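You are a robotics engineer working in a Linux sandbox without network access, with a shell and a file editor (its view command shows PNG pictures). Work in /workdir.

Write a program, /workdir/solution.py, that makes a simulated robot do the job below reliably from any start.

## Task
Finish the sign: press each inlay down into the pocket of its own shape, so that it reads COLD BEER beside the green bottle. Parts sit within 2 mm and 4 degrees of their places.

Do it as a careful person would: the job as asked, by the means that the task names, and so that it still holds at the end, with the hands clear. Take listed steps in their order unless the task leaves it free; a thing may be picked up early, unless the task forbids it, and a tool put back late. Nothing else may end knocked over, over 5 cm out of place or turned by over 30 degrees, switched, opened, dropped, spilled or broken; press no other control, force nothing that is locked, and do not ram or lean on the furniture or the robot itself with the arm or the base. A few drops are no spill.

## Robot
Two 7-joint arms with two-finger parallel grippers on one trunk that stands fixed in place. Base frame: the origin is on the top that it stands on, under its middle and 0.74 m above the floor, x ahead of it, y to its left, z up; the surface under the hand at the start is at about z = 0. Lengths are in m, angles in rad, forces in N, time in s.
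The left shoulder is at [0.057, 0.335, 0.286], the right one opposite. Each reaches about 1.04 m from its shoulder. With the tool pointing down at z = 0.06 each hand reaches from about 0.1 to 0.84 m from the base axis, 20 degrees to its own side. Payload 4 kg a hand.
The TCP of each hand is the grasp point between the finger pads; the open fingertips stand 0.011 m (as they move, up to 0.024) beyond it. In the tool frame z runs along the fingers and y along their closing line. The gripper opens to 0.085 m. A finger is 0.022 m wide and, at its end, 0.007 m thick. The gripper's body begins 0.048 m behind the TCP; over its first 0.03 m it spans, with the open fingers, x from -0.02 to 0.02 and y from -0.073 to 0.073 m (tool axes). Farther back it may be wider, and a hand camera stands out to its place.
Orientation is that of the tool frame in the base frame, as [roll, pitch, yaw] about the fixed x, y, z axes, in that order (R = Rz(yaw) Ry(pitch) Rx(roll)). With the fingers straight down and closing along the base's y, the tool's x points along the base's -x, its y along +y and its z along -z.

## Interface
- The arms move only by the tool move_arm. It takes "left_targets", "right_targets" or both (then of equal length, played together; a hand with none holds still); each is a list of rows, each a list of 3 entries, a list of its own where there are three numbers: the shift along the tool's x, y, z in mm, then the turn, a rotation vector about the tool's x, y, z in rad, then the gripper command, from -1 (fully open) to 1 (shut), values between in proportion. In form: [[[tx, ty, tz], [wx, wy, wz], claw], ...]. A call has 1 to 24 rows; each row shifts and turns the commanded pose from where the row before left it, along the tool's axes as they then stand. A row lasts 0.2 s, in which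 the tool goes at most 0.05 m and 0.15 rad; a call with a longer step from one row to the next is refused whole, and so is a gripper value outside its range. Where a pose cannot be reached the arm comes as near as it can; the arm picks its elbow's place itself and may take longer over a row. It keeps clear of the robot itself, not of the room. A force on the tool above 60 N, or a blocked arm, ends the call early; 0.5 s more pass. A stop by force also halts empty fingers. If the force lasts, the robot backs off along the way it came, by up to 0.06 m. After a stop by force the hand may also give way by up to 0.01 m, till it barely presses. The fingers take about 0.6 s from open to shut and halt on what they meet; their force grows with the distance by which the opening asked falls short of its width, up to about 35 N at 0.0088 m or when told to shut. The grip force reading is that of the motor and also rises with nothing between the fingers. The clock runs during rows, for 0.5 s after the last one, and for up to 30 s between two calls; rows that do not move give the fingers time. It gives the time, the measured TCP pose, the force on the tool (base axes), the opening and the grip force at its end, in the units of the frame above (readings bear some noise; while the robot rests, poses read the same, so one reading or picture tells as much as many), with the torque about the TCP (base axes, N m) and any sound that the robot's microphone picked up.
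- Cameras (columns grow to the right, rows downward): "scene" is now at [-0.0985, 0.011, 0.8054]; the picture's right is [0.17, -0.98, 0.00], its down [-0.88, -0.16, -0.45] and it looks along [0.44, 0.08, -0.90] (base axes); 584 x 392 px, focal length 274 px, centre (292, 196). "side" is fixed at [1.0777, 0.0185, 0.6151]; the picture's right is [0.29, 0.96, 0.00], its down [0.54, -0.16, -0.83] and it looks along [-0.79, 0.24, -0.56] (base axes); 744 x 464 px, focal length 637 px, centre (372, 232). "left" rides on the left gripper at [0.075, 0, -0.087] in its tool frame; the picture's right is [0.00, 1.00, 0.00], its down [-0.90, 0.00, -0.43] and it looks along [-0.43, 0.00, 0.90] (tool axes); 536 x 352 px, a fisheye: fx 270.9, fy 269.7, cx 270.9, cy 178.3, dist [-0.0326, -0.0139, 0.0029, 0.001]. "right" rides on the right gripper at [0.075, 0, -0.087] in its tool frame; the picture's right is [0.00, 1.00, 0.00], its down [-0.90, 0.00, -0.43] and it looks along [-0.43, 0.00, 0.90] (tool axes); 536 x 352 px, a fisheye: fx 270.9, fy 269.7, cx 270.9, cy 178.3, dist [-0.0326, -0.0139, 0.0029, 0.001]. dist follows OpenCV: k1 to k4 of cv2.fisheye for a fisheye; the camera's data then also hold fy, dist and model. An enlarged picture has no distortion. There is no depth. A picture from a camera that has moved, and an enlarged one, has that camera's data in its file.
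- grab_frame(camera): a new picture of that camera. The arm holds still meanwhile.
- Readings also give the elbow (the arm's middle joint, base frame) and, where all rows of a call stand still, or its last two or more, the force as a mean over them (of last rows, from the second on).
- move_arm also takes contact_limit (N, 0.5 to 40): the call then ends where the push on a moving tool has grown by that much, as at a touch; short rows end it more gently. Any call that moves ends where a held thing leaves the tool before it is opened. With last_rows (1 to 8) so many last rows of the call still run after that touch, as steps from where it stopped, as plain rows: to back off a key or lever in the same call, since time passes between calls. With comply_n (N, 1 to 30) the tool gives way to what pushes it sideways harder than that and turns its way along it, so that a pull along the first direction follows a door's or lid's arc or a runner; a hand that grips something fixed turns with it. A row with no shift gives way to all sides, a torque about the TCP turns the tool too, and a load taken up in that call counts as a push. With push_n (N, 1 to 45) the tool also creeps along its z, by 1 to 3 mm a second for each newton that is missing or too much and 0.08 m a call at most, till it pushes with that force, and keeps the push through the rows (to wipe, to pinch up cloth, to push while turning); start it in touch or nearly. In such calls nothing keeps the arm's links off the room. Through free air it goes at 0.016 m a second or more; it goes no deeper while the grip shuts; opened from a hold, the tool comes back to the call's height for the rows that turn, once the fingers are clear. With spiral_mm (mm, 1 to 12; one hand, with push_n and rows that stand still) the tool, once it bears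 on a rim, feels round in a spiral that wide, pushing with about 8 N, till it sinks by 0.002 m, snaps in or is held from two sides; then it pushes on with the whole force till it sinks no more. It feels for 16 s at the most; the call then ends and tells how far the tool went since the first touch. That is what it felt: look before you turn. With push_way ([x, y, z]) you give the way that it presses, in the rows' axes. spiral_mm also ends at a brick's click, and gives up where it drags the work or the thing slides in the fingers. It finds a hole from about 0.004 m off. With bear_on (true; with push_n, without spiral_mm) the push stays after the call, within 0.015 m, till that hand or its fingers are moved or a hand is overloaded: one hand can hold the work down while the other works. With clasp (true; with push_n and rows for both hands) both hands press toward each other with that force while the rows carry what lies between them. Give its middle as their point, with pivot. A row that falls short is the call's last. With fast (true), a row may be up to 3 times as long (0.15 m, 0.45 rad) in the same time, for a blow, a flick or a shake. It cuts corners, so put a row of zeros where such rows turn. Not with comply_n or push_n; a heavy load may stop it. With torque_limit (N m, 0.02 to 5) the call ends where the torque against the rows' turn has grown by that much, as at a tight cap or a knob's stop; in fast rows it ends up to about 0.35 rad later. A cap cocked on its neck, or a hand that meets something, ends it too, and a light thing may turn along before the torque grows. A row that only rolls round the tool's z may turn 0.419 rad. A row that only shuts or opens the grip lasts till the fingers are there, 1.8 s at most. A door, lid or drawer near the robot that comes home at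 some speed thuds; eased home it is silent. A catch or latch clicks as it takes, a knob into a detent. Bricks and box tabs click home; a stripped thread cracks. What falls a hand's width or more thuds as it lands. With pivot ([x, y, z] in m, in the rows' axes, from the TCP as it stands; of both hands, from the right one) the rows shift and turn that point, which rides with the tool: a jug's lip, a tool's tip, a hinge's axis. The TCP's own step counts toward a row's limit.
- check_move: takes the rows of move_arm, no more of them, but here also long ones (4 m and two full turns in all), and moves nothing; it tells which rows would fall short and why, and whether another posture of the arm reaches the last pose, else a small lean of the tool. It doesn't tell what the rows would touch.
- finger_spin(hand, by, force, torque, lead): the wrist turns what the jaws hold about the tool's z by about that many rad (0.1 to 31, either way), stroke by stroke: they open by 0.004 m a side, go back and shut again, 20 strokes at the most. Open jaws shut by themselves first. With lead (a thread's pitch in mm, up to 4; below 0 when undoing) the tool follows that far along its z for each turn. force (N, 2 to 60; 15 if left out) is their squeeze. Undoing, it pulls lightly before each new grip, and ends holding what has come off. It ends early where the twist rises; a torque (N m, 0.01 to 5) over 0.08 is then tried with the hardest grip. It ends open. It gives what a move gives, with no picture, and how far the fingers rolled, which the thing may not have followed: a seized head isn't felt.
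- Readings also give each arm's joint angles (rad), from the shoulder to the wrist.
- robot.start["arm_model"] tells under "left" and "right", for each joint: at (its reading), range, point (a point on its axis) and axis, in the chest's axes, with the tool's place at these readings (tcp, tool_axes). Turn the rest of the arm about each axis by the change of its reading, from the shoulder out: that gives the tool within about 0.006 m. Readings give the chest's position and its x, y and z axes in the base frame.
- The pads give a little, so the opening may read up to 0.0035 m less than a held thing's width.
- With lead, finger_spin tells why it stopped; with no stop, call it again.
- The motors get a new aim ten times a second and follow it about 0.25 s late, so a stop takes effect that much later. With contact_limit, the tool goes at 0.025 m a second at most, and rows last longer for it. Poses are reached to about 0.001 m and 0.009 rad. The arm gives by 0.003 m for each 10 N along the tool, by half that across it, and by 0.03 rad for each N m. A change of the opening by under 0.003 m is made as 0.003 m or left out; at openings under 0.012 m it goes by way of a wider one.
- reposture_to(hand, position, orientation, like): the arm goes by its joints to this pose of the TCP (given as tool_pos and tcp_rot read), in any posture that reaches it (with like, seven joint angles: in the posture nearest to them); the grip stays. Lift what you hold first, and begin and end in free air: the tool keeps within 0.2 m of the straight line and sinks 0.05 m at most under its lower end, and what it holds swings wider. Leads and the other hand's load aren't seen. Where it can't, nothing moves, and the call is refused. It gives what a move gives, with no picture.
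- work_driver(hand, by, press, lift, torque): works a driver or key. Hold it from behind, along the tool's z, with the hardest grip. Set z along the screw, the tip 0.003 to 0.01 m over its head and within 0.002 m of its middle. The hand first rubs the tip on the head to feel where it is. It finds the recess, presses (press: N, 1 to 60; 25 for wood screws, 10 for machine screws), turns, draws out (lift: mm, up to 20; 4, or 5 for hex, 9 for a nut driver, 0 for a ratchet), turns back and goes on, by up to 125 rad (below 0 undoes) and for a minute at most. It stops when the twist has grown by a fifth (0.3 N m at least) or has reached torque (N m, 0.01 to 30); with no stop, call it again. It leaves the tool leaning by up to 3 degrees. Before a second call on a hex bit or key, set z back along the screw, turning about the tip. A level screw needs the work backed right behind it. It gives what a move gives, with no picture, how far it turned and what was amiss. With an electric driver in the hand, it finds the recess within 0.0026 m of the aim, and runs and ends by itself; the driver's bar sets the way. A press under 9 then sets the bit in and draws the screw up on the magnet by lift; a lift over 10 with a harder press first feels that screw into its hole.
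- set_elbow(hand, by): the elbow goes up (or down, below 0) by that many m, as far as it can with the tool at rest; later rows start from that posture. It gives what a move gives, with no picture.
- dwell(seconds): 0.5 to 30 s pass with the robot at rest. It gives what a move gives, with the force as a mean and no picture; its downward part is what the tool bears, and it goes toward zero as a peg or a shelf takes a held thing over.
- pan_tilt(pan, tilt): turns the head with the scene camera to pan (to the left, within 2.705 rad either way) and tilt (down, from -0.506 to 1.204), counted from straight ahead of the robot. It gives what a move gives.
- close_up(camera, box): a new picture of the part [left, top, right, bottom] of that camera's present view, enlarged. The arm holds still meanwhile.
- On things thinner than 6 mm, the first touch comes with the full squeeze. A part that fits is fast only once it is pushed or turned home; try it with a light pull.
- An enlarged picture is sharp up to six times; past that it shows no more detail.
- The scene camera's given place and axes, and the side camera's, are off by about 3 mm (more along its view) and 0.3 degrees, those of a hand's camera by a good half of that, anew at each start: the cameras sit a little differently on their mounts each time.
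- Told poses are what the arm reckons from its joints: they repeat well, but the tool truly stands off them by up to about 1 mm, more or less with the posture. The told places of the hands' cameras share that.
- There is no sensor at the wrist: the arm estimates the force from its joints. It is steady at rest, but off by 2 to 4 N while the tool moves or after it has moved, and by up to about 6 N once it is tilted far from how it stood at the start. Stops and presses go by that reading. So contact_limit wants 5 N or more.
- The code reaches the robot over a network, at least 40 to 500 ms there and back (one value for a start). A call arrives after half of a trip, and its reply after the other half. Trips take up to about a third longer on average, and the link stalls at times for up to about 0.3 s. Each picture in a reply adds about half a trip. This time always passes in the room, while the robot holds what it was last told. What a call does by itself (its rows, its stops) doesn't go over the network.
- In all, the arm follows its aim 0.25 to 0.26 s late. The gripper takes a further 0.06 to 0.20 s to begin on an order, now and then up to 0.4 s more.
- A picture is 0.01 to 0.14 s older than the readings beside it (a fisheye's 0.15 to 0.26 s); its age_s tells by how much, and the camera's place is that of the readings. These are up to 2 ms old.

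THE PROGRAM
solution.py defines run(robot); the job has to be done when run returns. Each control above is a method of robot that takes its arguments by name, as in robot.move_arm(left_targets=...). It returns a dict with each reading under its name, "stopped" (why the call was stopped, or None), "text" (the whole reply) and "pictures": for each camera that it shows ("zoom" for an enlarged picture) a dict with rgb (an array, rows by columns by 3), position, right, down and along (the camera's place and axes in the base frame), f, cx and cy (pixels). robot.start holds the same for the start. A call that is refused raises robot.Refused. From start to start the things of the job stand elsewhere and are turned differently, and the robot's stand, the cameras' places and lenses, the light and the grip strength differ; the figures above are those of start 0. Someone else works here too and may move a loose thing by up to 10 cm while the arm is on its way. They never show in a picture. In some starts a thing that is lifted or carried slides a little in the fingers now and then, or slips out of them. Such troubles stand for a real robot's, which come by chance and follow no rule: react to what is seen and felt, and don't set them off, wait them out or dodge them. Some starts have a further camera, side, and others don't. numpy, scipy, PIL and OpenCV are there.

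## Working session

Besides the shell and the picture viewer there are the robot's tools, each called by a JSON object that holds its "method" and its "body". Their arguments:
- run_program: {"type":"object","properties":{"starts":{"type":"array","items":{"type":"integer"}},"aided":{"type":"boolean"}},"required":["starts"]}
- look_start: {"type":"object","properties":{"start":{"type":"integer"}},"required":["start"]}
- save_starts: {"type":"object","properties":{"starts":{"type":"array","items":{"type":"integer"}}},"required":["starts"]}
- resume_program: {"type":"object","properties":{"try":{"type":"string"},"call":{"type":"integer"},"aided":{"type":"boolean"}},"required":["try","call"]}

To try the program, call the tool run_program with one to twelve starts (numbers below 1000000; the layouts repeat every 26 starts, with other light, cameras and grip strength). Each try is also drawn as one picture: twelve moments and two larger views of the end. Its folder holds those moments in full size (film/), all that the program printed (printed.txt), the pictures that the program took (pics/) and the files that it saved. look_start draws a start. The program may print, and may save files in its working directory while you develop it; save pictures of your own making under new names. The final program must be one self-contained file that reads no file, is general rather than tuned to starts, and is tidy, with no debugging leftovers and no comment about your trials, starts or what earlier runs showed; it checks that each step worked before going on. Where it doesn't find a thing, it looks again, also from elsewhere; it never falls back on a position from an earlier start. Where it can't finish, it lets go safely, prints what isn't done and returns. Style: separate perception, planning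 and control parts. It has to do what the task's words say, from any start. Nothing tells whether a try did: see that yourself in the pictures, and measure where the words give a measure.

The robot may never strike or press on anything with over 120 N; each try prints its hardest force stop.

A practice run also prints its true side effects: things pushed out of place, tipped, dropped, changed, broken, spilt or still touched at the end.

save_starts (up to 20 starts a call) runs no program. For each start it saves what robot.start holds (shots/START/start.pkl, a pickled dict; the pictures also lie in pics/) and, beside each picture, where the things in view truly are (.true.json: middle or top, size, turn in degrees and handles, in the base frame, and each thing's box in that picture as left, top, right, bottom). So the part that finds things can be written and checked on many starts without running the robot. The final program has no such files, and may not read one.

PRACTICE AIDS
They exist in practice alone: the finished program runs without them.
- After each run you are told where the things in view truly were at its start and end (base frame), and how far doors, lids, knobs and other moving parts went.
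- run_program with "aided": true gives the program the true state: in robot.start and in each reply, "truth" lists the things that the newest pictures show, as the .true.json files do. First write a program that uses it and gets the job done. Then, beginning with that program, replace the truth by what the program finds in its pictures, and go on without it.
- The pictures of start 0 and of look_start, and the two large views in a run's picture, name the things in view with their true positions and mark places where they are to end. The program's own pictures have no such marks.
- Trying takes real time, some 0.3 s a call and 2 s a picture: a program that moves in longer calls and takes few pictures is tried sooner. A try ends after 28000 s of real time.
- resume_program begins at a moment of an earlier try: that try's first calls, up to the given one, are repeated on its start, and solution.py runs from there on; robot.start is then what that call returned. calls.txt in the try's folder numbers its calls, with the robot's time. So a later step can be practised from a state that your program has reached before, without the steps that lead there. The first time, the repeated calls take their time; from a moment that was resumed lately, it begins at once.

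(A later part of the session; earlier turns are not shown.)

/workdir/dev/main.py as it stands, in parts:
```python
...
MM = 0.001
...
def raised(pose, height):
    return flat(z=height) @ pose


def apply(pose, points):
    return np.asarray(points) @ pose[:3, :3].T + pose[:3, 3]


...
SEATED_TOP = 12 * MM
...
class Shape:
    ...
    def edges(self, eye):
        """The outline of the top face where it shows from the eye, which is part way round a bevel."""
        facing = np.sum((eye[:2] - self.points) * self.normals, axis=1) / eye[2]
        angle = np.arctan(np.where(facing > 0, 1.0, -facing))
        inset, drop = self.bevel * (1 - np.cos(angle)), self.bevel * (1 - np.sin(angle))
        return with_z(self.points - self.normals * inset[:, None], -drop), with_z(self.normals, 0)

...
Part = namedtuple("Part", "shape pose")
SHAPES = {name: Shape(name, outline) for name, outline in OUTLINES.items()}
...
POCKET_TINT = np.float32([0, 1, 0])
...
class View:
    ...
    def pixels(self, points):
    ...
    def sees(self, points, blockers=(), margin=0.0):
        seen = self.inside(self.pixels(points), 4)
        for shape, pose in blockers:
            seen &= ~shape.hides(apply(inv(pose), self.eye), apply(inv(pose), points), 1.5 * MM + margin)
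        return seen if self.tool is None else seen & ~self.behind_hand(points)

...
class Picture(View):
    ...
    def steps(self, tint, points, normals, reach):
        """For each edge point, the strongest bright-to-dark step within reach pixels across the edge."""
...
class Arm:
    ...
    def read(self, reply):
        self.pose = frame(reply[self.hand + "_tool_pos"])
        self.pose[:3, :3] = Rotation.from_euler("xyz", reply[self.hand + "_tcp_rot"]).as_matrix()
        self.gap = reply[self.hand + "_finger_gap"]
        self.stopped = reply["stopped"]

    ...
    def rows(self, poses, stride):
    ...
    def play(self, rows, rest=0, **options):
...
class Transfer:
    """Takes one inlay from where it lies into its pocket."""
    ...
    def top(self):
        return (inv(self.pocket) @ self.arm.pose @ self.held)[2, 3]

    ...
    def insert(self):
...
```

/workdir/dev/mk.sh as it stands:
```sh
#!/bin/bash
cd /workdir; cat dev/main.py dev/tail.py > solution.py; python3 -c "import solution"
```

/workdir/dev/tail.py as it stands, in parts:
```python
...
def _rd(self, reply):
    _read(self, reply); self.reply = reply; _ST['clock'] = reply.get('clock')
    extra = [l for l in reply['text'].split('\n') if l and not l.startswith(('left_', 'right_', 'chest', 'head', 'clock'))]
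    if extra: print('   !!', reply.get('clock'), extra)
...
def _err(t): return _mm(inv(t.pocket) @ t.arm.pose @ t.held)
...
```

```bash
cd /workdir; sed -E "s/\"(left|right) joints allow[^\"]*\"(, )?//" runs/008_start1/printed.txt | grep -v '!! [0-9.]* \[\]' | cut -c1-200
```

```text
   !! 3.8 ['left hand out of reach, approached as far as the arm can: row 1']
   !! 8.6 ['right hand out of reach, approached as far as the arm can: row 1']
mount [ 1.  -0.2 -1.2  0.3  0.3  0. ] board [ 284.3  130.7   18.     0.     0.  1570.2] [array([ 0. ,  0. , -0.1,  0.9,  0.4, -0.7]), array([-0. , -0. ,  0. ,  0.7,  0.3,  0.7])]
   !! 32.6 ['left hand out of reach, approached as far as the arm can: row 1']
mount [-0.7  0.4 -4.6 -0.3 -1.2 -0.5] board [ 285.9  130.1   18.     0.     0.  1567.9] [array([-0. , -0. ,  0.1,  0. ,  0.8, -0.2]), array([ 0. ,  0. , -0.1,  0.2,  1.4,  0.2])]
   !! 52.4 ['right hand out of reach, approached as far as the arm can: row 1']
   found [('bottle', 120, 216, 17, 51), ('B', 273, 353, 18, -30), ('E', 487, -18, 18, 161), ('E', 434, 131, 18, -161), ('D', 412, -47, 18, -128), ('O', 133, -107, 17, 78), ('C', 456, 225, 18, 136), ('
PLAN t=52 right ('bottle', 0, 0) cost 0.0 at [120. 216.  18.] room 11.5 q [0.579, 0.304, 0.949, 1.808, -0.267, 1.166, -1.25]
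   fit bottle [-0.  -0.  -0.   0.1 -6.6 -0. ] sup 0.95
   fit bottle [ 0.4  0.1 -0.2 10.2 14.5 -2.8] sup 0.87
   pocket bottle [-0.   0.4 -0.3  0.3 -0.3  0.9] sup 0.92
   fit bottle [-0.5  0.  -0.1 -0.2  7.7  0.6] sup 0.89
   lined [ 0.  -0.2 19.4 -2.2 -0.  -0. ] held [  0.   -0.3   0.4 -22.3 -10.    2.1]
   shift -7.4 [-0.   0.2 15.  -9.2 -2.  -2. ] F [-1.5, -3.5, 4.1]
   shift -16.0 [ 0.5 -0.2 11.3 -2.2  2.  -0. ] F [-3.7, -10.3, 22.9]
   shift 16.0 [-0.5 -0.4 11.9 -2.2 -0.  -0. ] F [0.0, -0.1, -1.1]
   fit bottle [-0.1 -0.1 -0.2  2.4  1.8  0. ] sup 0.94
PLAN t=86 right ('E', 0, 3.141592653589793) cost 0.0 at [487. -18.  18.] room 11.5 q [1.314, 0.888, 0.283, 1.176, -0.246, 1.084, -1.021]
   fit E [ 0.   0.  -0.  -2.7  1.4  0.6] sup 0.88
   fit E [ -0.1  -0.3   0.3   2.  -21.6  -1.8] sup 0.85
   pocket E [ 0.3 -0.1  0.6 -0.3 -0.3  0.8] sup 0.93
   !! 106.3 ['stopped in row 8 (right hand): the held thing left the tool; the commanded pose is now the measured one']
the right arm did not arrive (stopped in row 8 (right hand): the held thing left the tool; the commanded pose is now the measured one)
   !! 114.2 ['right hand out of reach, approached as far as the arm can: row 1']
   found [('bottle', 293, 239, 18, 90), ('E', 328, 79, 19, 90), ('B', 273, 353, 18, -30), ('E', 434, 131, 18, -161), ('D', 412, -47, 18, -128), ('O', 133, -107, 17, 78), ('C', 456, 225, 18, 136), ('L'
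PLAN t=114 left ('E', 0, 0) cost 0.0 at [319.  77.  36.] room 11.5 q [-1.845, 0.302, -0.705, 1.768, 0.213, 1.148, 1.335]
   fit E [ 0.  -0.  -0.1 -0.1 -1.5 -0. ] sup 0.98
   fit E [  0.5   0.3  -0.8   2.7 -12.7  -4.2] sup 0.95
   pocket E [ 1.   1.7 -0.2  0.1  0.5  1.5] sup 1.00
   fit E [-0.   0.3 -0.2 -0.8  2.2 -2.7] sup 0.96
   lined [-0.   0.5 19.9  0.2 -0.9 -1.6] held [ -0.4   0.6   1.   -1.9 -10.4   6.9]
   shift -7.9 [-0.3  0.1 12.7  0.2  5.1 -3.6] F [1.6, -0.5, 5.4]
   shift -16.0 [-1.   0.   8.4  0.2  7.1 -5.6] F [-1.4, 1.6, 32.2]
   shift 16.0 [-0.1  0.6 12.2 -1.8  8.  -3.6] F [2.0, -0.8, -0.9]
   fit E [ 0.4  0.4  0.5 -0.3 -1.7  5. ] sup 0.98
PLAN t=152 left ('E', 0, 0) cost 0.0 at [434. 131.  18.] room 11.5 q [0.154, 0.611, -0.85, 2.077, 0.681, 0.737, 0.131]
   fit E [-0.1  0.   0.1 -8.  14.3  0.9] sup 0.98
   fit E [  0.3   0.4  -1.3   6.4 -41.7   6. ] sup 0.94
   pocket E [ 1.1  2.  -0.   0.2  0.5  1.5] sup 1.00
   fit E [-0.   0.3 -0.2 -1.1  3.9 -1.1] sup 0.94
   lined [ 0.   0.1 19.5 -5.4 -3.3  4.4] held [  0.1   0.7   1.5  -5.3 -37.8  -4.9]
   shift -7.5 [-0.1 -0.  12.4 -5.4 -3.3  4.4] F [1.2, 0.0, 3.2]
   shift -16.0 [-0.7 -0.3  7.8 -3.4 -5.3  5.3] F [-0.9, 2.9, 36.6]
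   shift 16.0 [ 0.1  0.4 12.2 -5.4 -3.3  4.4] F [1.1, -0.1, 1.3]
   fit E [ 0.4  0.1  0.4  0.9 -5.1  1. ] sup 0.98
PLAN t=188 left ('O', 0, 0) cost 0.0 at [ 133. -107.   18.] room 11.5 q [-0.024, 0.553, -0.888, 2.197, 0.695, 0.66, 0.22]
   fit O [-0.  -0.   0.   0.   0.5  0. ] sup 1.00
   fit O [ 0.9  0.7 -0.2 -2.  -8.1 -2.5] sup 0.98
   pocket O [ 1.   1.9 -0.1 -0.1 -0.   1.1] sup 0.87
   fit O [ 0.1  0.1 -0.2 -1.9 -0.7  0.9] sup 0.97
   lined [ 0.3  0.6 19.6  4.8  3.2 -2.1] held [-0.9  0.9  0.4  3.9 -8.8  1.6]
   shift -7.6 [ 0.2  0.2 12.4  4.8  3.2 -3.1] F [0.5, -0.2, 1.5]
   shift -16.0 [-0.5  0.   8.4 -2.2  0.2 -3. ] F [-1.4, 3.3, 35.0]
   shift 16.0 [-0.4  0.4 12.1  2.8  3.2 -2. ] F [1.8, -0.6, 0.6]
   fit O [-0.1  0.2  0.3 -4.3 -6.1 -1.4] sup 0.99
PLAN t=222 left ('C', 0, 0) cost 0.0 at [456. 225.  18.] room 11.5 q [0.271, 0.538, -0.867, 2.215, 0.661, 0.661, -0.038]
   fit C [ 0.2  0.  -0.3 -5.  -7.8 -3.1] sup 0.97
   fit C [  0.    0.9  -0.2  -4.3 -15.9   0.1] sup 0.92
   pocket C [ 1.1  2.1 -0.1 -0.1  0.2  1.4] sup 0.87
   fit C [-0.4 -0.  -0.2  0.5 -5.   0.5] sup 0.93
   lined [-0.2 -0.  20.   1.9  1.9 -0.1] held [  0.6   0.9   0.4   3.8 -20.9  -0.6]
   shift -8.0 [-0.1 -0.5 12.4  1.9  1.9 -0.1] F [0.6, -0.1, 1.3]
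   shift -16.0 [-0.6 -0.4  8.6 -5.3 -2.1 -1. ] F [-1.0, 6.1, 34.3]
   shift 16.0 [-0.8 -0.3 11.7 -2.1  1.9  1. ] F [1.4, 0.7, 0.6]
   fit C [-0.2 -0.4  0.2 -1.8 -2.5  0.7] sup 0.95
PLAN t=250 left ('R', 0, 0) cost 0.0 at [ 393. -196.   18.] room 11.5 q [0.391, 0.597, -0.85, 2.101, 0.679, 0.717, -0.112]
   fit R [ 0.  -0.  -0.   0.9 -0.5  0.2] sup 1.00
   fit R [ 0.9  0.6  1.   2.9 -7.3  7.5] sup 0.99
   pocket R [ 1.1  2.1  0.  -0.4  0.5  2.4] sup 0.84
   fit R [ 0.2  0.  -0.2 -0.1 -0.   1.3] sup 0.99
   lined [ 0.1 -0.1 20.7  1.6  1.1 -0.9] held [-1.   0.6 -0.8 -2.8 -7.4 -8.7]
   shift -8.7 [-0.4  0.6 12.6 -3.4 -0.9  1.1] F [3.0, 1.0, 5.2]
   shift -16.0 [-0.4  0.5  9.5  1.5 -4.9  2.1] F [1.9, 5.1, 42.9]
   shift 16.0 [-0.7  0.5 11.5 -5.4 -0.8  1.1] F [2.4, 1.4, 0.9]
   fit R [-0.4  0.1  0.4  0.3  0.3  7.5] sup 1.00
PLAN t=283 left ('D', 0, 0) cost 1.2 at [412. -47.  18.] room 11.5 q [-0.188, 0.543, -0.937, 2.264, 0.735, 0.663, 0.291]
   fit D [-0.   0.   0.1 -0.2  2.2 -0.1] sup 0.93
   fit D [ 1.2  0.8  0.3 -4.9 -7.9 11.2] sup 0.96
   pocket D [ 0.7  2.3 -0.3  0.1  2.1  1.2] sup 0.82
   fit D [ 0.1 -0.1  0.1 -2.5  0.  -5.6] sup 0.96
   lined [-0.6 -0.5 20.3  0.2  2.   3.2] held [-1.2  0.8 -0.2  6.4 -7.9 -6.6]
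   shift -8.3 [-0.8 -0.4 13.1 -1.8 -2.   2.9] F [2.0, -1.7, 6.3]
   shift -16.0 [-1.  -0.5  9.2 -7.8  5.   4.1] F [-1.6, 0.0, 45.3]
   shift 16.0 [-1.2 -0.3 11.8  0.2  2.   3.2] F [1.7, -1.2, 0.2]
   fit D [-0.3 -0.6  0.6  2.  -2.8 -0.1] sup 1.00
PLAN t=322 left ('L', 1, 0) cost 1.5 at [389. 310.  18.] room 11.5 q [0.103, 0.494, -0.916, 2.33, 0.698, 0.754, 0.016]
   fit L [-0.   0.  -0.3 11.7  3.7 -0.4] sup 0.79
   fit L [  0.2   2.2  -1.   25.9 -11.6   4.7] sup 0.78
   pocket L [ 1.1  2.5 -0.4 -0.1 -0.1  1.1] sup 0.95
   fit L [-0.1 -0.1 -0.1  7.2 -6.6  2.2] sup 0.72
   lined [ 0.2 -0.3 20.5 -3.7 -2.5 -3.4] held [ -1.7   0.1   1.6  18.3 -33.1  -6.9]
   shift -8.5 [-0.3 -0.6 14.3 -4.7 -5.5 -1.3] F [-0.5, -0.6, 8.5]
   shift -16.0 [ -0.5  -0.3   7.8  -8.7 -10.5  -0.1] F [-1.5, 1.5, 38.5]
   shift 16.0 [-0.6 -0.  12.  -3.7 -0.5 -1.5] F [1.0, -1.0, 0.0]
   fit L [   0.3   -1.5    3.4 -134.     1.6    9. ] sup 0.99
the L does not sit in its pocket
   !! 365.8 ['left hand out of reach, approached as far as the arm can: row 1']
   found [('bottle', 293, 239, 18, 90), ('E', 328, 133, 19, 90), ('E', 327, 80, 19, 90), ('R', 328, 185, 19, 90), ('B', 273, 353, 18, -30), ('D', 256, 185, 19, 89), ('O', 255, 80, 19, 90), ('C', 255, 
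PLAN t=366 left ('L', 0, 0) cost 0.0 at [252. 131.  36.] room 11.5 q [-1.066, 0.236, 0.288, 1.792, -0.072, 1.127, -0.696]
   fit L [   0.9    0.2   -1.9 -129.5   -1.9  -57.1] sup 1.00
PLAN t=378 left ('L', 1, 3.141592653589793) cost 1.5 at [249. 131.  33.] room 5.5 q [0.229, 0.428, -0.764, 2.297, 0.534, 0.597, 0.141]
   fit L [ -0.1  -0.2  -0.7 -15.7   1.3   0.8] sup 0.97
   fit L [  0.7  -0.3  -0.7 -33.5 -17.8  -1.7] sup 0.77
   pocket L [ 0.8  1.9 -0.2 -0.   0.   2.2] sup 0.79
   fit L [ -0.2   0.2  -0.3 -33.2  16.    7.2] sup 0.94
   lined [ 0.1 -0.2 19.9 -1.8  1.7 -1.7] held [  0.8   0.6  -0.1  -1.7 -66.8  -4.9]
   shift -7.9 [-0.1 -0.4 12.5 -1.8  1.7 -1.7] F [0.8, -0.1, 3.5]
   shift -16.0 [ -0.2  -0.6   9.3 -14.8  -1.4   0.1] F [-2.7, 5.2, 44.7]
   shift 16.0 [-0.4 -1.  11.9 -1.8  1.7 -0.7] F [-0.2, -0.1, 1.2]
   fit L [ 0.4 -0.6  0.3 -7.3 -7.8  2.8] sup 0.99
PLAN t=406 left ('B', 0, 3.141592653589793) cost 2.4 at [273. 353.  18.] room 11.5 q [-0.091, 0.67, -1.155, 2.248, 0.808, 0.806, 1.522]
   fit B [-0.   0.   0.  -0.2  0.  -0.1] sup 1.00
   fit B [ 1.3  0.7  0.3 -5.2 -6.2 -0.1] sup 1.00
   pocket B [ 1.   1.3 -0.9  0.6 -0.5  2.9] sup 0.84
   fit B [ 0.1  0.1 -0.1 -0.8 -3.5  2.9] sup 0.98
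   lined [-0.1 -0.2 19.9  0.6 -0.3  3.8] held [ 1.1 -0.9 -0.6 -6.6  9.7 -0.9]
   shift -7.9 [-0.6  0.2 18.4 -5.1 -0.3  4.6] F [-2.5, 1.5, 15.6]
   !! 453.3 ['the left tool went since the first touch: [0.0004, 0.0001, -0.0001]']
   shift -16.0 [-0.9 -0.6 10.1 -5.1  7.7 -1.4] F [-6.9, 6.3, 42.0]
   shift 16.0 [-0.8 -0.6 10.4  1.6  4.7 -1.5] F [-0.1, -2.0, 3.0]
   fit B [-0.3 -0.5  0.7 -4.2 -9.5  5.8] sup 1.00
   !! 468.3 ['left hand out of reach, approached as far as the arm can: row 1']
   found [('bottle', 294, 239, 18, 90), ('E', 329, 132, 19, 90), ('E', 328, 79, 19, 90), ('B', 329, 27, 19, 90), ('R', 329, 184, 19, 91), ('D', 256, 184, 19, 90), ('O', 256, 79, 19, 89), ('C', 256, 27
All inlays are in their pockets.
clock 468.3 cpu 20
```

View /workdir/runs/008_start1/film.png

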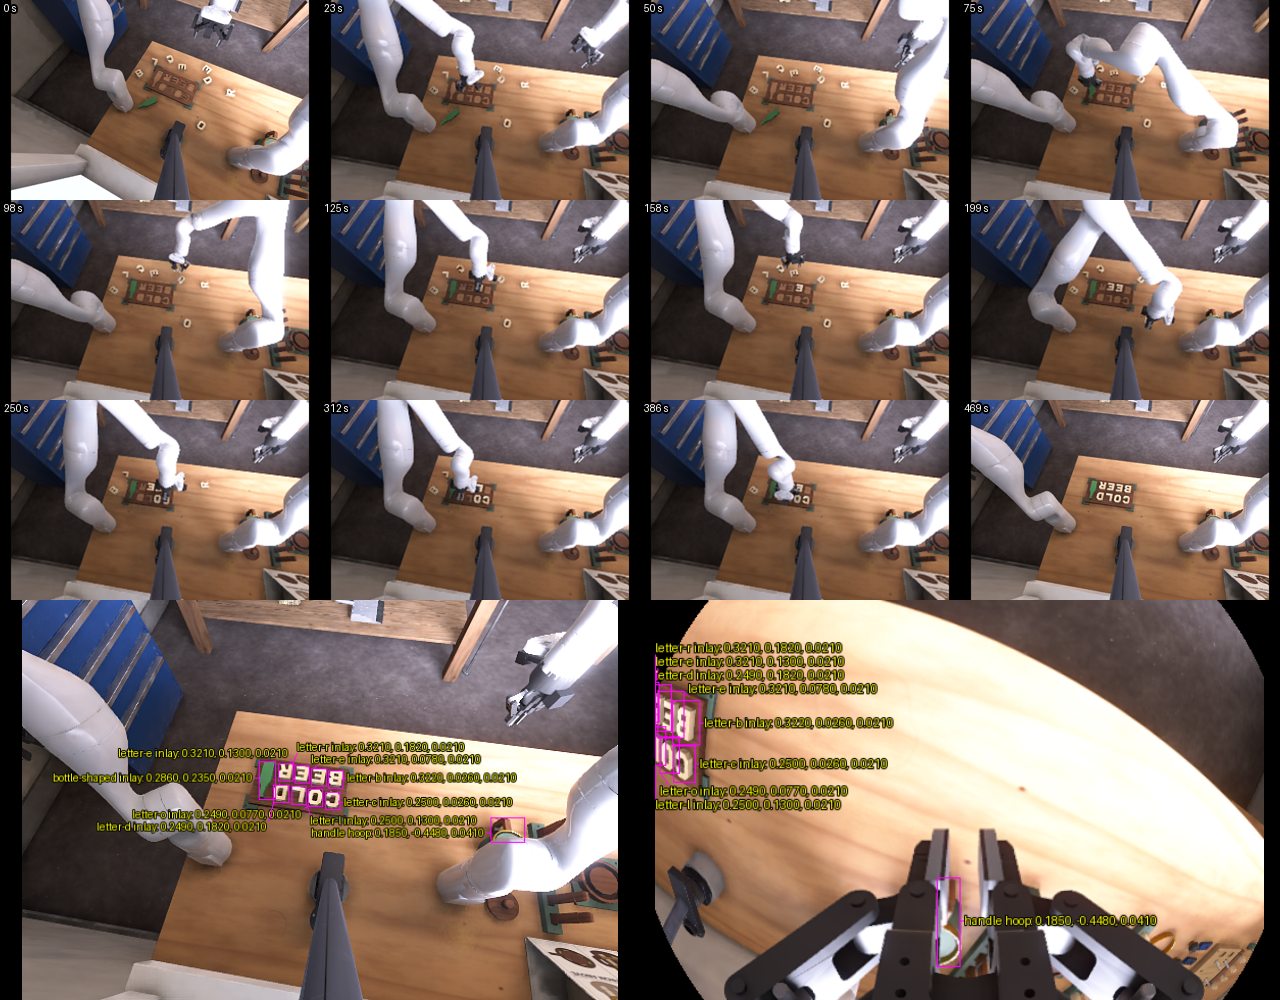

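```bash
cd /workdir; cat > dev/view.py <<'E'
import sys,pickle; sys.path.insert(0,'dev')
from main import *
np.set_printoptions(precision=2,suppress=True,linewidth=200)
def load(run): return pickle.load(open(f'runs/{run}/log.pkl','rb'))
def pic_of(e): return Picture(e[1],e[4],e[2],e[3])
def misses(pic,edges,tint,pose,blockers=(),reach=0.8*MM):
    local,normals=edges(apply(inv(pose),pic.eye)); P=apply(pose,local)
    seen=pic.sees(P,blockers)
    pixel=np.median(apply(inv(pic.pose),P)[:,2])/pic.lens['f']
    found,across,clear=pic.steps(tint,P,normals@pose[:3,:3].T,max(2,np.ceil(reach/pixel)))
    return pic.pixels(P),np.sum((found-pic.pixels(P))*across,axis=1)*pixel,clear,seen,pixel,local,normals
def draw(e,label=''):
    pic=pic_of(e); im=np.zeros((536,536,3),np.uint8); src=e[1]['rgb'][:,:536,::-1]; im[:src.shape[0],:src.shape[1]]=src
    if e[0] in('inlay','pocket'):
        name,guess,pose=e[5][:3]; sh=SHAPES[name]
        T=guess if pose is None else pose
        if e[0]=='inlay': q,m,c,s,px,_,_=misses(pic,sh.edges,sh.tint,T)
        else: q,m,c,s,px,_,_=misses(pic,sh.pocket_edges,POCKET_TINT,T,[Part(SHAPES[n],p) for n,p in e[5][3]])
        for a,mm,cc in zip(q[s],m[s],c[s]):
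            col=(255,0,255) if not cc else (0,255,0) if abs(mm)<max(.2*MM,px*.7) else (0,0,255) if mm>0 else (255,128,0)
            cv2.circle(im,tuple(np.int32(a*16)),20,col,-1,cv2.LINE_AA,4)
        label+=' '+name+(' FAIL' if pose is None else '')
    cv2.putText(im,label+' '+e[0],(5,20),0,0.6,(255,255,255)); return im
def sheet(ims,cols=3,out='m1.png'):
    ims=ims+[np.zeros_like(ims[0])]*(-len(ims)%cols)
    cv2.imwrite(out,np.vstack([np.hstack(ims[i:i+cols]) for i in range(0,len(ims),cols)]))
if __name__=='__main__':
    L=load(sys.argv[1])
    if len(sys.argv)==2: print([(i,e[0],e[5][0] if isinstance(e[5][0],str) else '') for i,e in enumerate(L)])
    else: sheet([draw(L[int(i)],i) for i in sys.argv[2:]])
E
python3 dev/view.py 008_start1 | tr -d "'"
```

```text
[(0, cal, ), (1, cal, ), (2, cal, ), (3, cal, ), (4, find, ), (5, find, ), (6, inlay, bottle), (7, inlay, bottle), (8, pocket, bottle), (9, inlay, bottle), (10, inlay, bottle), (11, find, ), (12, inlay, E), (13, inlay, E), (14, pocket, E), (15, find, ), (16, find, ), (17, inlay, E), (18, inlay, E), (19, pocket, E), (20, inlay, E), (21, inlay, E), (22, find, ), (23, inlay, E), (24, inlay, E), (25, pocket, E), (26, inlay, E), (27, inlay, E), (28, find, ), (29, inlay, O), (30, inlay, O), (31, pocket, O), (32, inlay, O), (33, inlay, O), (34, find, ), (35, inlay, C), (36, inlay, C), (37, pocket, C), (38, inlay, C), (39, inlay, C), (40, find, ), (41, inlay, R), (42, inlay, R), (43, pocket, R), (44, inlay, R), (45, inlay, R), (46, find, ), (47, inlay, D), (48, inlay, D), (49, pocket, D), (50, inlay, D), (51, inlay, D), (52, find, ), (53, inlay, L), (54, inlay, L), (55, pocket, L), (56, inlay, L), (57, inlay, L), (58, find, ), (59, find, ), (60, inlay, L), (61, find, ), (62, inlay, L), (63, inlay, L), (64, pocket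, L), (65, inlay, L), (66, inlay, L), (67, find, ), (68, inlay, B), (69, inlay, B), (70, pocket, B), (71, inlay, B), (72, inlay, B), (73, find, )]
```

```bash
cd /workdir; python3 dev/view.py 008_start1 53 56 57 7 8 9 70 71 49
```

```text
(no output)
```

View /workdir/m1.png

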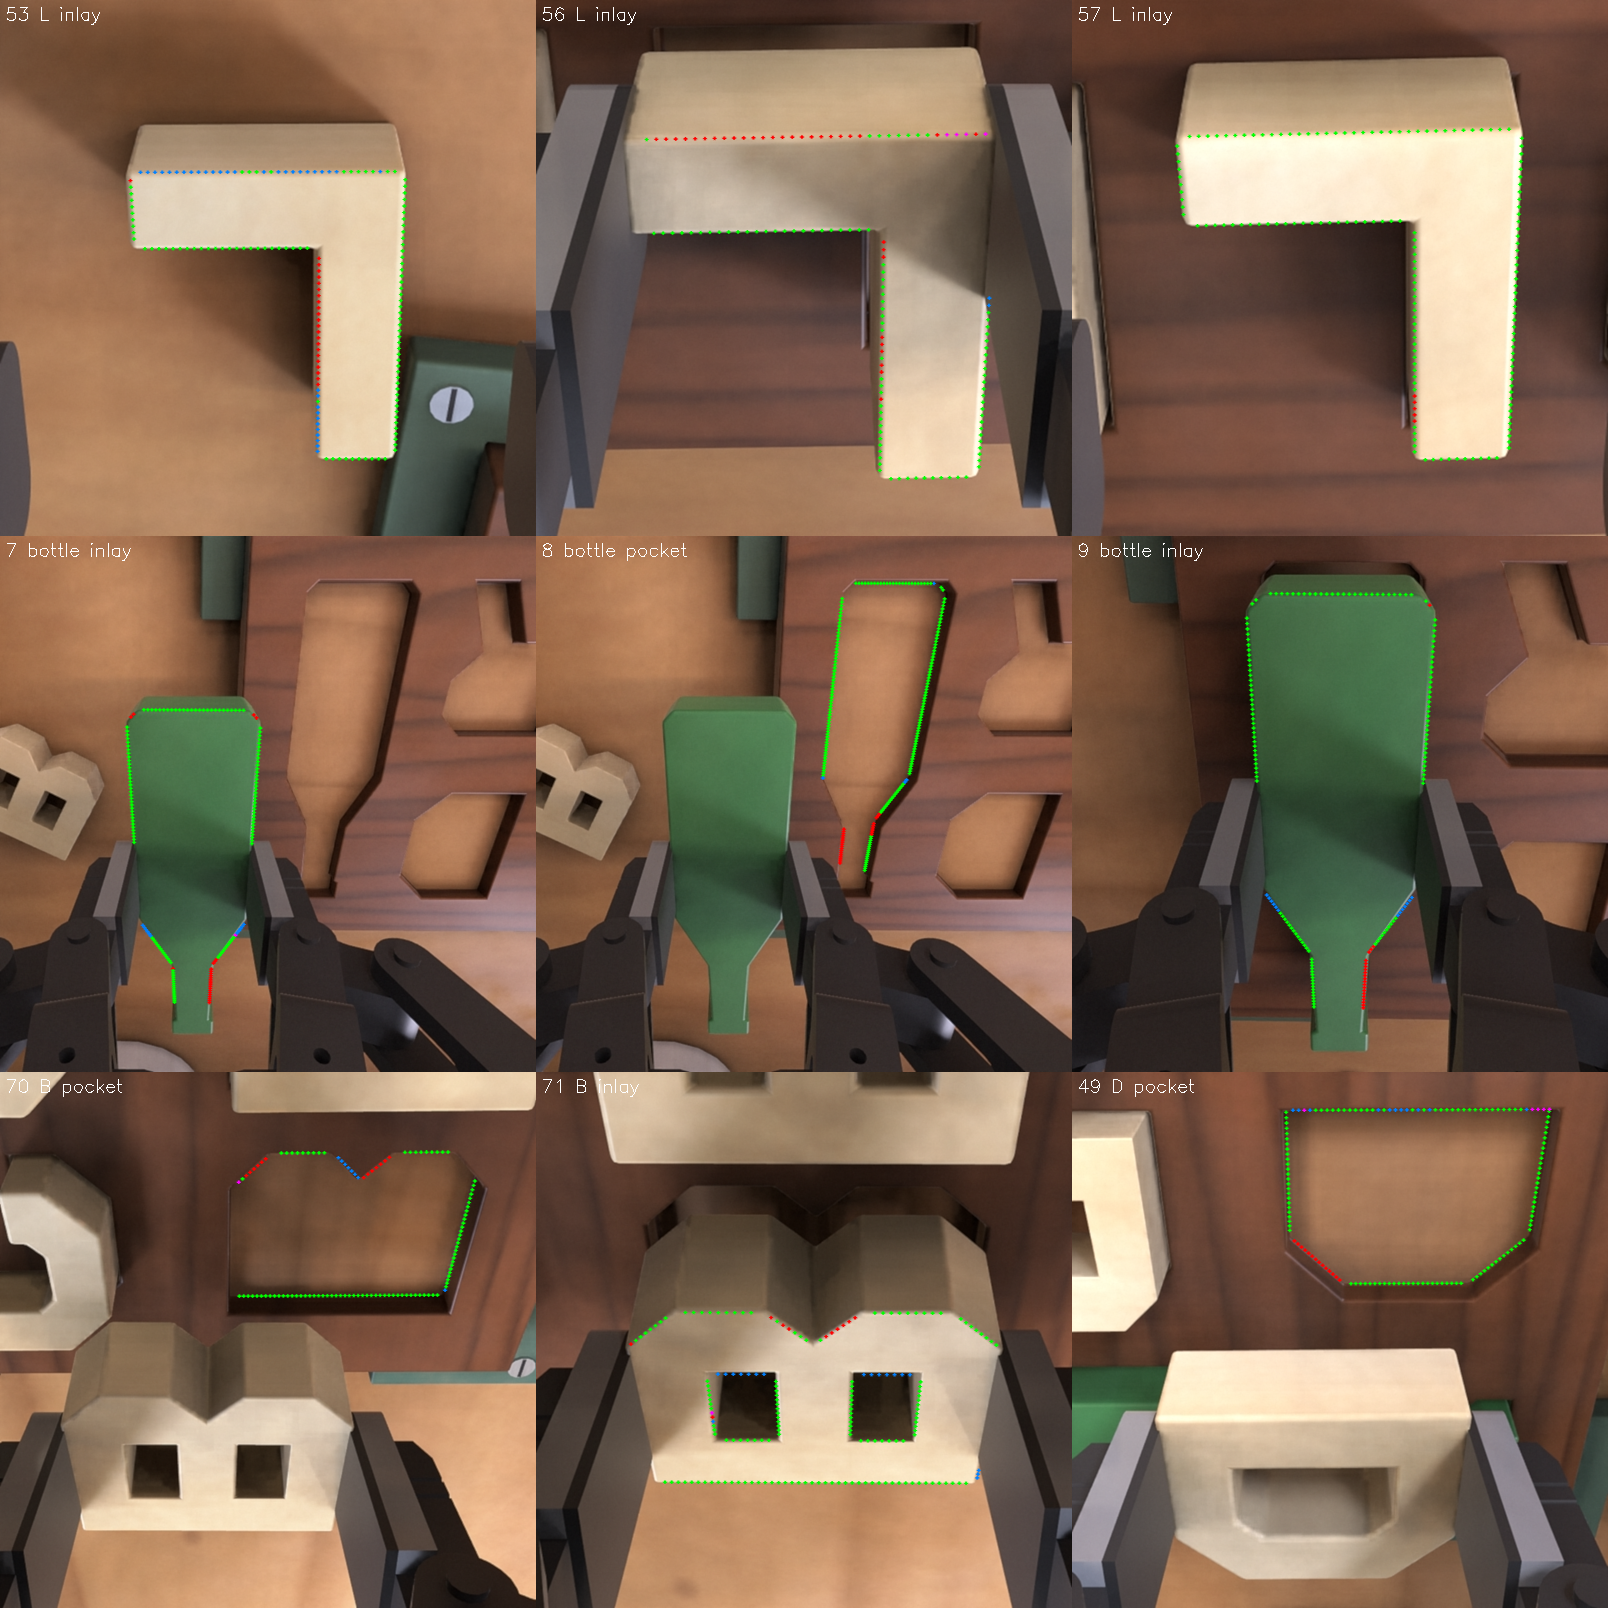

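```bash
cd /workdir; python3 - <<'E'
s=open('dev/tail.py').read()
s=s.replace("""if l and not l.startswith(('left_', 'right_', 'chest', 'head', 'clock'))]""","""if l and not l.startswith(('left_', 'right_', 'chest', 'head', 'clock')) and 'joints allow' not in l]""")
open('dev/tail.py','w').write(s)
E
cat > dev/exp1.py <<'E'

class Done(Exception): pass
_n=[0]
def push_in(self):
    arm=self.arm
    def show(tag): print('  ',tag,_err(self),'F',arm.reply[arm.hand+'_contact_force'],arm.stopped and arm.stopped[:60])
    show('hover')
    for limit,stride in ((8,2*MM),(15,2*MM),(25,2*MM),(35,2*MM)):
        arm.play(arm.rows([raised(arm.pose,-0.04)],stride),contact_limit=limit); show('press %d'%limit)
        arm.play([],rest=3); show('rest')
        arm.play(arm.rows([raised(arm.pose,(SEATED_TOP+4*MM)-self.top())],1*MM),rest=2); show('pull')
    arm.play(arm.rows([raised(arm.pose,-0.04)],2*MM),contact_limit=10); show('again')
    return True
Transfer.push_in=push_in
_cs=Transfer.check_seat
def check_seat(self):
    _cs(self); _n[0]+=1
    if _n[0]==3: raise Done
Transfer.check_seat=check_seat
_run2=run
def run(robot):
    try: _run2(robot)
    except Done: pass
E
cat dev/main.py dev/tail.py dev/exp1.py > solution.py
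```

```text
(no output)
```

{"method": "run_program", "body": {"starts": [2]}}

```text
start 2: the program ran to its end; ended at 217 s after 115 calls; force stops 0; side effects: none; picture: runs/009_start2/film.png
truly, at the start (base frame, m): letter-c inlay middle [0.443, 0.191, 0.009], turned -107.0 degrees; letter-o inlay middle [0.262, -0.132, 0.009], turned 15.0 degrees; letter-l inlay middle [0.466, 0.3, 0.009], turned -110.0 degrees; letter-d inlay middle [0.427, 0.033, 0.009], turned -167.0 degrees; letter-b inlay middle [0.337, 0.327, 0.009], turned 160.0 degrees; letter-e inlay middle [0.504, 0.056, 0.009], turned 11.0 degrees; letter-e inlay middle [0.424, 0.116, 0.009], turned 117.0 degrees; letter-r inlay middle [0.425, -0.06, 0.009], turned -59.0 degrees; bottle-shaped inlay middle [0.156, 0.283, 0.009], turned 164.0 degrees; sign board middle [0.285, 0.13, 0.009], turned 90.0 degrees
truly, at the end (base frame, m): letter-c inlay middle [0.443, 0.191, 0.009], turned -107.0 degrees; letter-o inlay middle [0.262, -0.132, 0.009], turned 15.0 degrees; letter-l inlay middle [0.466, 0.3, 0.009], turned -110.0 degrees; letter-d inlay middle [0.427, 0.033, 0.009], turned -167.0 degrees; letter-b inlay middle [0.337, 0.327, 0.009], turned 160.0 degrees; letter-e inlay middle [0.321, 0.079, 0.021], turned 90.0 degrees; letter-e inlay middle [0.322, 0.131, 0.021], turned 90.0 degrees; letter-r inlay middle [0.321, 0.183, 0.021], turned 90.0 degrees; bottle-shaped inlay middle [0.156, 0.283, 0.009], turned 164.0 degrees; sign board middle [0.285, 0.13, 0.009], turned 90.0 degrees; handle hoop middle [0.185, -0.448, 0.041], turned 0.0 degrees
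 -62.  18.] room 11.5 q [0.12, 0.525, -0.733, 2.168, 0.602, 0.653, 0.283]
   fit R [ 0.   0.   0.   0.2 -0.4 -0. ] sup 1.00
   fit R [-1.8  0.1 -0.6  3.9 -2.5  4.7] sup 1.00
   pocket R [-1.1 -0.2  0.3 -0.1 -0.7 -0.8] sup 0.92
   fit R [-0.3  0.2  0.3 -2.1 -1.1 -6.1] sup 1.00
   lined [-0.2  0.  19.7  0.4 -0.9  4.4] held [-2.1 -0.2  0.3  1.9  3.6  1.4]
   hover [-0.2  0.  19.7  0.4 -0.9  4.4] F [2.5, 0.9, 0.7] None
   !! 188.8 ["stopped in row 7 (left hand): the force on the tool changed by as much as was asked; the commanded pose now lies on the row's line, as far along as the tool got"]
   press 8 [-0.3  0.  12.   0.4  0.1 -2.6] F [0.2, -0.9, 2.0] stopped in row 7 (left hand): the force on the tool changed 
   rest [-0.4 -0.  12.   0.4  0.1 -3.6] F [0.1, -0.6, 1.5] None
   pull [-0.2  0.1 15.8  0.4  0.1 -3.6] F [1.3, 0.6, -1.2] None
   !! 194.3 ["stopped in row 6 (left hand): the force on the tool changed by as much as was asked; the commanded pose now lies on the row's line, as far along as the tool got"]
   press 15 [-0.1 -0.  11.9  0.4  0.1 -3.6] F [0.2, 1.0, 0.2] stopped in row 6 (left hand): the force on the tool changed 
   rest [-0.1 -0.  11.9  0.4  0.1 -3.6] F [0.1, 1.0, -0.1] None
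   pull [-0.3  0.3 15.6  0.4  0.1 -3.6] F [1.2, -0.8, -2.0] None
   !! 200.1 ["stopped in row 8 (left hand): the force on the tool changed by as much as was asked; the commanded pose now lies on the row's line, as far along as the tool got"]
   press 25 [-0.1  0.1 11.8 -1.6  0.1 -3.6] F [0.2, 0.3, 1.3] stopped in row 8 (left hand): the force on the tool changed 
   rest [-0.1  0.1 11.8  0.4  0.1 -3.6] F [0.3, -0.1, 0.7] None
   pull [-0.3  0.2 16.2  0.4  0.1 -3.6] F [-0.9, -0.3, -0.7] None
   !! 206.6 ["stopped in row 11 (left hand): the force on the tool changed by as much as was asked; the commanded pose now lies on the row's line, as far along as the tool got"]
   press 35 [-0.4 -0.   8.6  1.4  0.1 -3.6] F [1.0, 1.8, 2.5] stopped in row 11 (left hand): the force on the tool changed
   rest [-0.4 -0.   8.6  0.4  0.1 -3.6] F [1.5, 1.3, 1.5] None
   pull [-0.4  0.4 15.1  0.4  0.1 -3.6] F [1.3, 0.1, -2.8] None
   !! 212.8 ["stopped in row 6 (left hand): the force on the tool changed by as much as was asked; the commanded pose now lies on the row's line, as far along as the tool got"]
   again [-0.1 -0.   8.8  0.4  0.1 -3.6] F [1.0, -1.7, 1.5] stopped in row 6 (left hand): the force on the tool changed 
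   fit R [ 0.2  0.3 -0.4 -1.8  1.7 -2.6] sup 1.00
clock 216.1 cpu 7
```

```bash
cd /workdir; cut -c1-200 runs/009_start2/printed.txt
```

```text
   !! 5.1 ['left hand out of reach, approached as far as the arm can: row 1']
   !! 9.9 ['right hand out of reach, approached as far as the arm can: row 1']
mount [-0.6  0.4  2.6  0.1  1.   0.5] board [ 285.4  127.7   18.     0.     0.  1569.8] [array([ 0. , -0. , -0.1, -0.1,  4.3, -0.3]), array([-0. ,  0. ,  0.2, -2.4,  4.5,  0.3])]
   !! 33.8 ['left hand out of reach, approached as far as the arm can: row 1']
mount [ 0.1  2.3 -0.1 -0.7  1.6  0.8] board [ 285.4  130.    18.     0.     0.  1569.1] [array([ 0. ,  0. ,  0. ,  0.6,  3.1, -0.5]), array([-0. , -0. , -0. , -1.1,  2.3,  0.5])]
   !! 54.5 ['right hand out of reach, approached as far as the arm can: row 1']
   found [('bottle', 155, 284, 19, 164), ('E', 505, 55, 18, 11), ('B', 338, 328, 18, 160), ('E', 424, 115, 19, 117), ('D', 428, 32, 19, -168), ('R', 426, -62, 19, -59), ('O', 262, -133, 18, 14), ('C',
   no route right
PLAN t=54 left ('E', 0, 0) cost 0.0 at [505.  55.  18.] room 11.5 q [-1.84, 0.305, -0.696, 1.768, 0.213, 1.143, 1.337]
   fit E [ 0.   0.  -0.  -0.5 -1.8 -0.2] sup 1.00
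   fit E [ -2.1   0.6   0.2  -3.8 -11.6  10.7] sup 0.96
   pocket E [-2.8  0.3  0.5 -0.1  0.5  1. ] sup 1.00
   fit E [ 0.3 -0.2 -0.3 -1.   2.6 -2.5] sup 0.99
   lined [-0.  -0.1 20.2  0.9  6.4  1.6] held [ 1.9  0.5  0.1  4.9 -9.1 -8.1]
   hover [-0.  -0.1 20.2  0.9  6.4  1.6] F [0.8, -0.3, 1.0] None
   !! 83.8 ["stopped in row 7 (left hand): the force on the tool changed by as much as was asked; the commanded pose now lies on the row's line, as far along as the tool got"]
   press 8 [ 0.1 -0.2 11.4  0.9  6.4  1.6] F [2.3, 0.7, 0.6] stopped in row 7 (left hand): the force on the tool changed 
   rest [ 0.1 -0.3 11.4  0.9  6.4  1.6] F [2.5, 0.6, 0.6] None
   pull [ 0.2 -0.3 15.9  0.9  6.4  1.6] F [0.8, -0.4, -1.5] None
   !! 89.4 ["stopped in row 6 (left hand): the force on the tool changed by as much as was asked; the commanded pose now lies on the row's line, as far along as the tool got"]
   press 15 [-0.2 -0.2 11.4 -0.1 -4.5  0.6] F [0.7, 0.7, 1.0] stopped in row 6 (left hand): the force on the tool changed 
   rest [-0.1 -0.5 11.6 -1.1  4.5  0.6] F [0.5, 0.9, 0.0] None
   pull [-0.1 -0.3 15.9 -1.1  6.5  0.6] F [1.5, 0.2, -1.8] None
   !! 95.3 ["stopped in row 8 (left hand): the force on the tool changed by as much as was asked; the commanded pose now lies on the row's line, as far along as the tool got"]
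   press 25 [-0.1 -0.1 11.2 -3.1  4.5  0.7] F [0.9, 0.1, 1.4] stopped in row 8 (left hand): the force on the tool changed 
   rest [-0.1 -0.3 11.3 -1.1  4.5  0.6] F [0.4, 0.1, 0.9] None
   pull [-0.1 -0.3 15.1 -1.1  6.5  0.6] F [0.1, -1.1, -1.2] None
   !! 101.9 ["stopped in row 11 (left hand): the force on the tool changed by as much as was asked; the commanded pose now lies on the row's line, as far along as the tool got"]
   press 35 [-0.5 -0.1  8.8 -3.1  4.5  0.7] F [-0.2, -0.1, 2.9] stopped in row 11 (left hand): the force on the tool changed
   rest [-0.5 -0.3  8.9 -1.1  4.5  0.6] F [-0.3, -0.2, 1.7] None
   pull [ 0.3 -0.  15.7 -1.1  6.5  0.6] F [1.6, -0.1, -1.1] None
   !! 108.0 ["stopped in row 6 (left hand): the force on the tool changed by as much as was asked; the commanded pose now lies on the row's line, as far along as the tool got"]
   again [-0.   0.2  8.8 -3.1  4.5  0.7] F [2.0, -0.4, 2.0] stopped in row 6 (left hand): the force on the tool changed 
   fit E [ 0.3 -0.1 -0.7 -3.6 -1.2 -5.7] sup 0.98
PLAN t=112 left ('E', 0, 0) cost 0.0 at [424. 115.  18.] room 11.5 q [0.223, 0.585, -0.745, 2.07, 0.599, 0.702, 0.223]
   fit E [ 0.   0.  -0.  -0.7 -1.1 -0.3] sup 0.95
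   fit E [ 0.8  0.  -0.5  6.  -5.8 -3.9] sup 0.98
   pocket E [-2.7 -0.  -0.1 -0.6  0.4  1.2] sup 0.88
   fit E [-0.4  0.1  0.5 -1.5  0.9 -1.8] sup 0.99
   lined [ 0.2 -0.7 20.5 -3.5 -8.3  5.7] held [-0.3  0.   0.  -4.4 -4.9  5.7]
   hover [ 0.2 -0.7 20.5 -3.5 -8.3  5.7] F [1.6, 0.0, -0.6] None
   !! 135.2 ["stopped in row 4 (left hand): the force on the tool changed by as much as was asked; the commanded pose now lies on the row's line, as far along as the tool got"]
   press 8 [-0.1 -0.  17.  -3.5 -8.3  5.7] F [-0.2, -1.8, -0.9] stopped in row 4 (left hand): the force on the tool changed 
   rest [-0.1 -0.1 17.  -3.5 -8.3  5.7] F [-0.9, -1.8, -1.1] None
   pull [-0.2 -0.2 15.7 -3.6 -7.3  5.7] F [0.5, -1.7, -0.6] None
   !! 140.1 ["stopped in row 6 (left hand): the force on the tool changed by as much as was asked; the commanded pose now lies on the row's line, as far along as the tool got"]
   press 15 [ 0.2 -0.7 12.2 -3.5 -8.3  5.7] F [-0.3, 0.3, 0.4] stopped in row 6 (left hand): the force on the tool changed 
   rest [ 0.1 -0.7 12.2 -3.5 -8.3  5.7] F [0.2, 0.7, -0.3] None
   pull [-0.1 -0.3 14.9 -3.5 -8.3  5.7] F [2.1, -2.2, -1.6] None
   !! 145.6 ["stopped in row 7 (left hand): the force on the tool changed by as much as was asked; the commanded pose now lies on the row's line, as far along as the tool got"]
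   press 25 [ 0.3 -0.5 11.9 -3.5 -8.3  5.7] F [1.1, 0.1, -0.2] stopped in row 7 (left hand): the force on the tool changed 
   rest [ 0.1 -0.6 11.9 -3.5 -8.3  5.7] F [1.5, 0.2, -0.8] None
   pull [-0.2 -0.5 15.9 -3.5 -8.3  5.7] F [1.6, 0.3, -1.0] None
   !! 152.1 ["stopped in row 11 (left hand): the force on the tool changed by as much as was asked; the commanded pose now lies on the row's line, as far along as the tool got"]
   press 35 [-0.1  0.   9.7 -5.6 -9.3  1.7] F [0.2, -0.6, 2.2] stopped in row 11 (left hand): the force on the tool changed
   rest [-0.1 -0.4  9.8 -7.6 -9.3  1.7] F [0.9, -0.5, 1.2] None
   pull [-0.3 -0.7 15.6 -7.6 -9.3  1.7] F [2.6, -1.0, -1.9] None
   !! 158.0 ["stopped in row 6 (left hand): the force on the tool changed by as much as was asked; the commanded pose now lies on the row's line, as far along as the tool got"]
   again [ 0.1 -0.3  9.6 -3.6 -9.3  1.7] F [0.6, -0.7, 2.0] stopped in row 6 (left hand): the force on the tool changed 
   fit E [ 0.4 -0.6 -0.2 -1.7 -4.   5.9] sup 0.99
PLAN t=161 left ('R', 0, 3.141592653589793) cost 0.0 at [426. -62.  18.] room 11.5 q [0.12, 0.525, -0.733, 2.168, 0.602, 0.653, 0.283]
   fit R [ 0.   0.   0.   0.2 -0.4 -0. ] sup 1.00
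   fit R [-1.8  0.1 -0.6  3.9 -2.5  4.7] sup 1.00
   pocket R [-1.1 -0.2  0.3 -0.1 -0.7 -0.8] sup 0.92
   fit R [-0.3  0.2  0.3 -2.1 -1.1 -6.1] sup 1.00
   lined [-0.2  0.  19.7  0.4 -0.9  4.4] held [-2.1 -0.2  0.3  1.9  3.6  1.4]
   hover [-0.2  0.  19.7  0.4 -0.9  4.4] F [2.5, 0.9, 0.7] None
   !! 188.8 ["stopped in row 7 (left hand): the force on the tool changed by as much as was asked; the commanded pose now lies on the row's line, as far along as the tool got"]
   press 8 [-0.3  0.  12.   0.4  0.1 -2.6] F [0.2, -0.9, 2.0] stopped in row 7 (left hand): the force on the tool changed 
   rest [-0.4 -0.  12.   0.4  0.1 -3.6] F [0.1, -0.6, 1.5] None
   pull [-0.2  0.1 15.8  0.4  0.1 -3.6] F [1.3, 0.6, -1.2] None
   !! 194.3 ["stopped in row 6 (left hand): the force on the tool changed by as much as was asked; the commanded pose now lies on the row's line, as far along as the tool got"]
   press 15 [-0.1 -0.  11.9  0.4  0.1 -3.6] F [0.2, 1.0, 0.2] stopped in row 6 (left hand): the force on the tool changed 
   rest [-0.1 -0.  11.9  0.4  0.1 -3.6] F [0.1, 1.0, -0.1] None
   pull [-0.3  0.3 15.6  0.4  0.1 -3.6] F [1.2, -0.8, -2.0] None
   !! 200.1 ["stopped in row 8 (left hand): the force on the tool changed by as much as was asked; the commanded pose now lies on the row's line, as far along as the tool got"]
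   press 25 [-0.1  0.1 11.8 -1.6  0.1 -3.6] F [0.2, 0.3, 1.3] stopped in row 8 (left hand): the force on the tool changed 
   rest [-0.1  0.1 11.8  0.4  0.1 -3.6] F [0.3, -0.1, 0.7] None
   pull [-0.3  0.2 16.2  0.4  0.1 -3.6] F [-0.9, -0.3, -0.7] None
   !! 206.6 ["stopped in row 11 (left hand): the force on the tool changed by as much as was asked; the commanded pose now lies on the row's line, as far along as the tool got"]
   press 35 [-0.4 -0.   8.6  1.4  0.1 -3.6] F [1.0, 1.8, 2.5] stopped in row 11 (left hand): the force on the tool changed
   rest [-0.4 -0.   8.6  0.4  0.1 -3.6] F [1.5, 1.3, 1.5] None
   pull [-0.4  0.4 15.1  0.4  0.1 -3.6] F [1.3, 0.1, -2.8] None
   !! 212.8 ["stopped in row 6 (left hand): the force on the tool changed by as much as was asked; the commanded pose now lies on the row's line, as far along as the tool got"]
   again [-0.1 -0.   8.8  0.4  0.1 -3.6] F [1.0, -1.7, 1.5] stopped in row 6 (left hand): the force on the tool changed 
   fit R [ 0.2  0.3 -0.4 -1.8  1.7 -2.6] sup 1.00
clock 216.1 cpu 7
```

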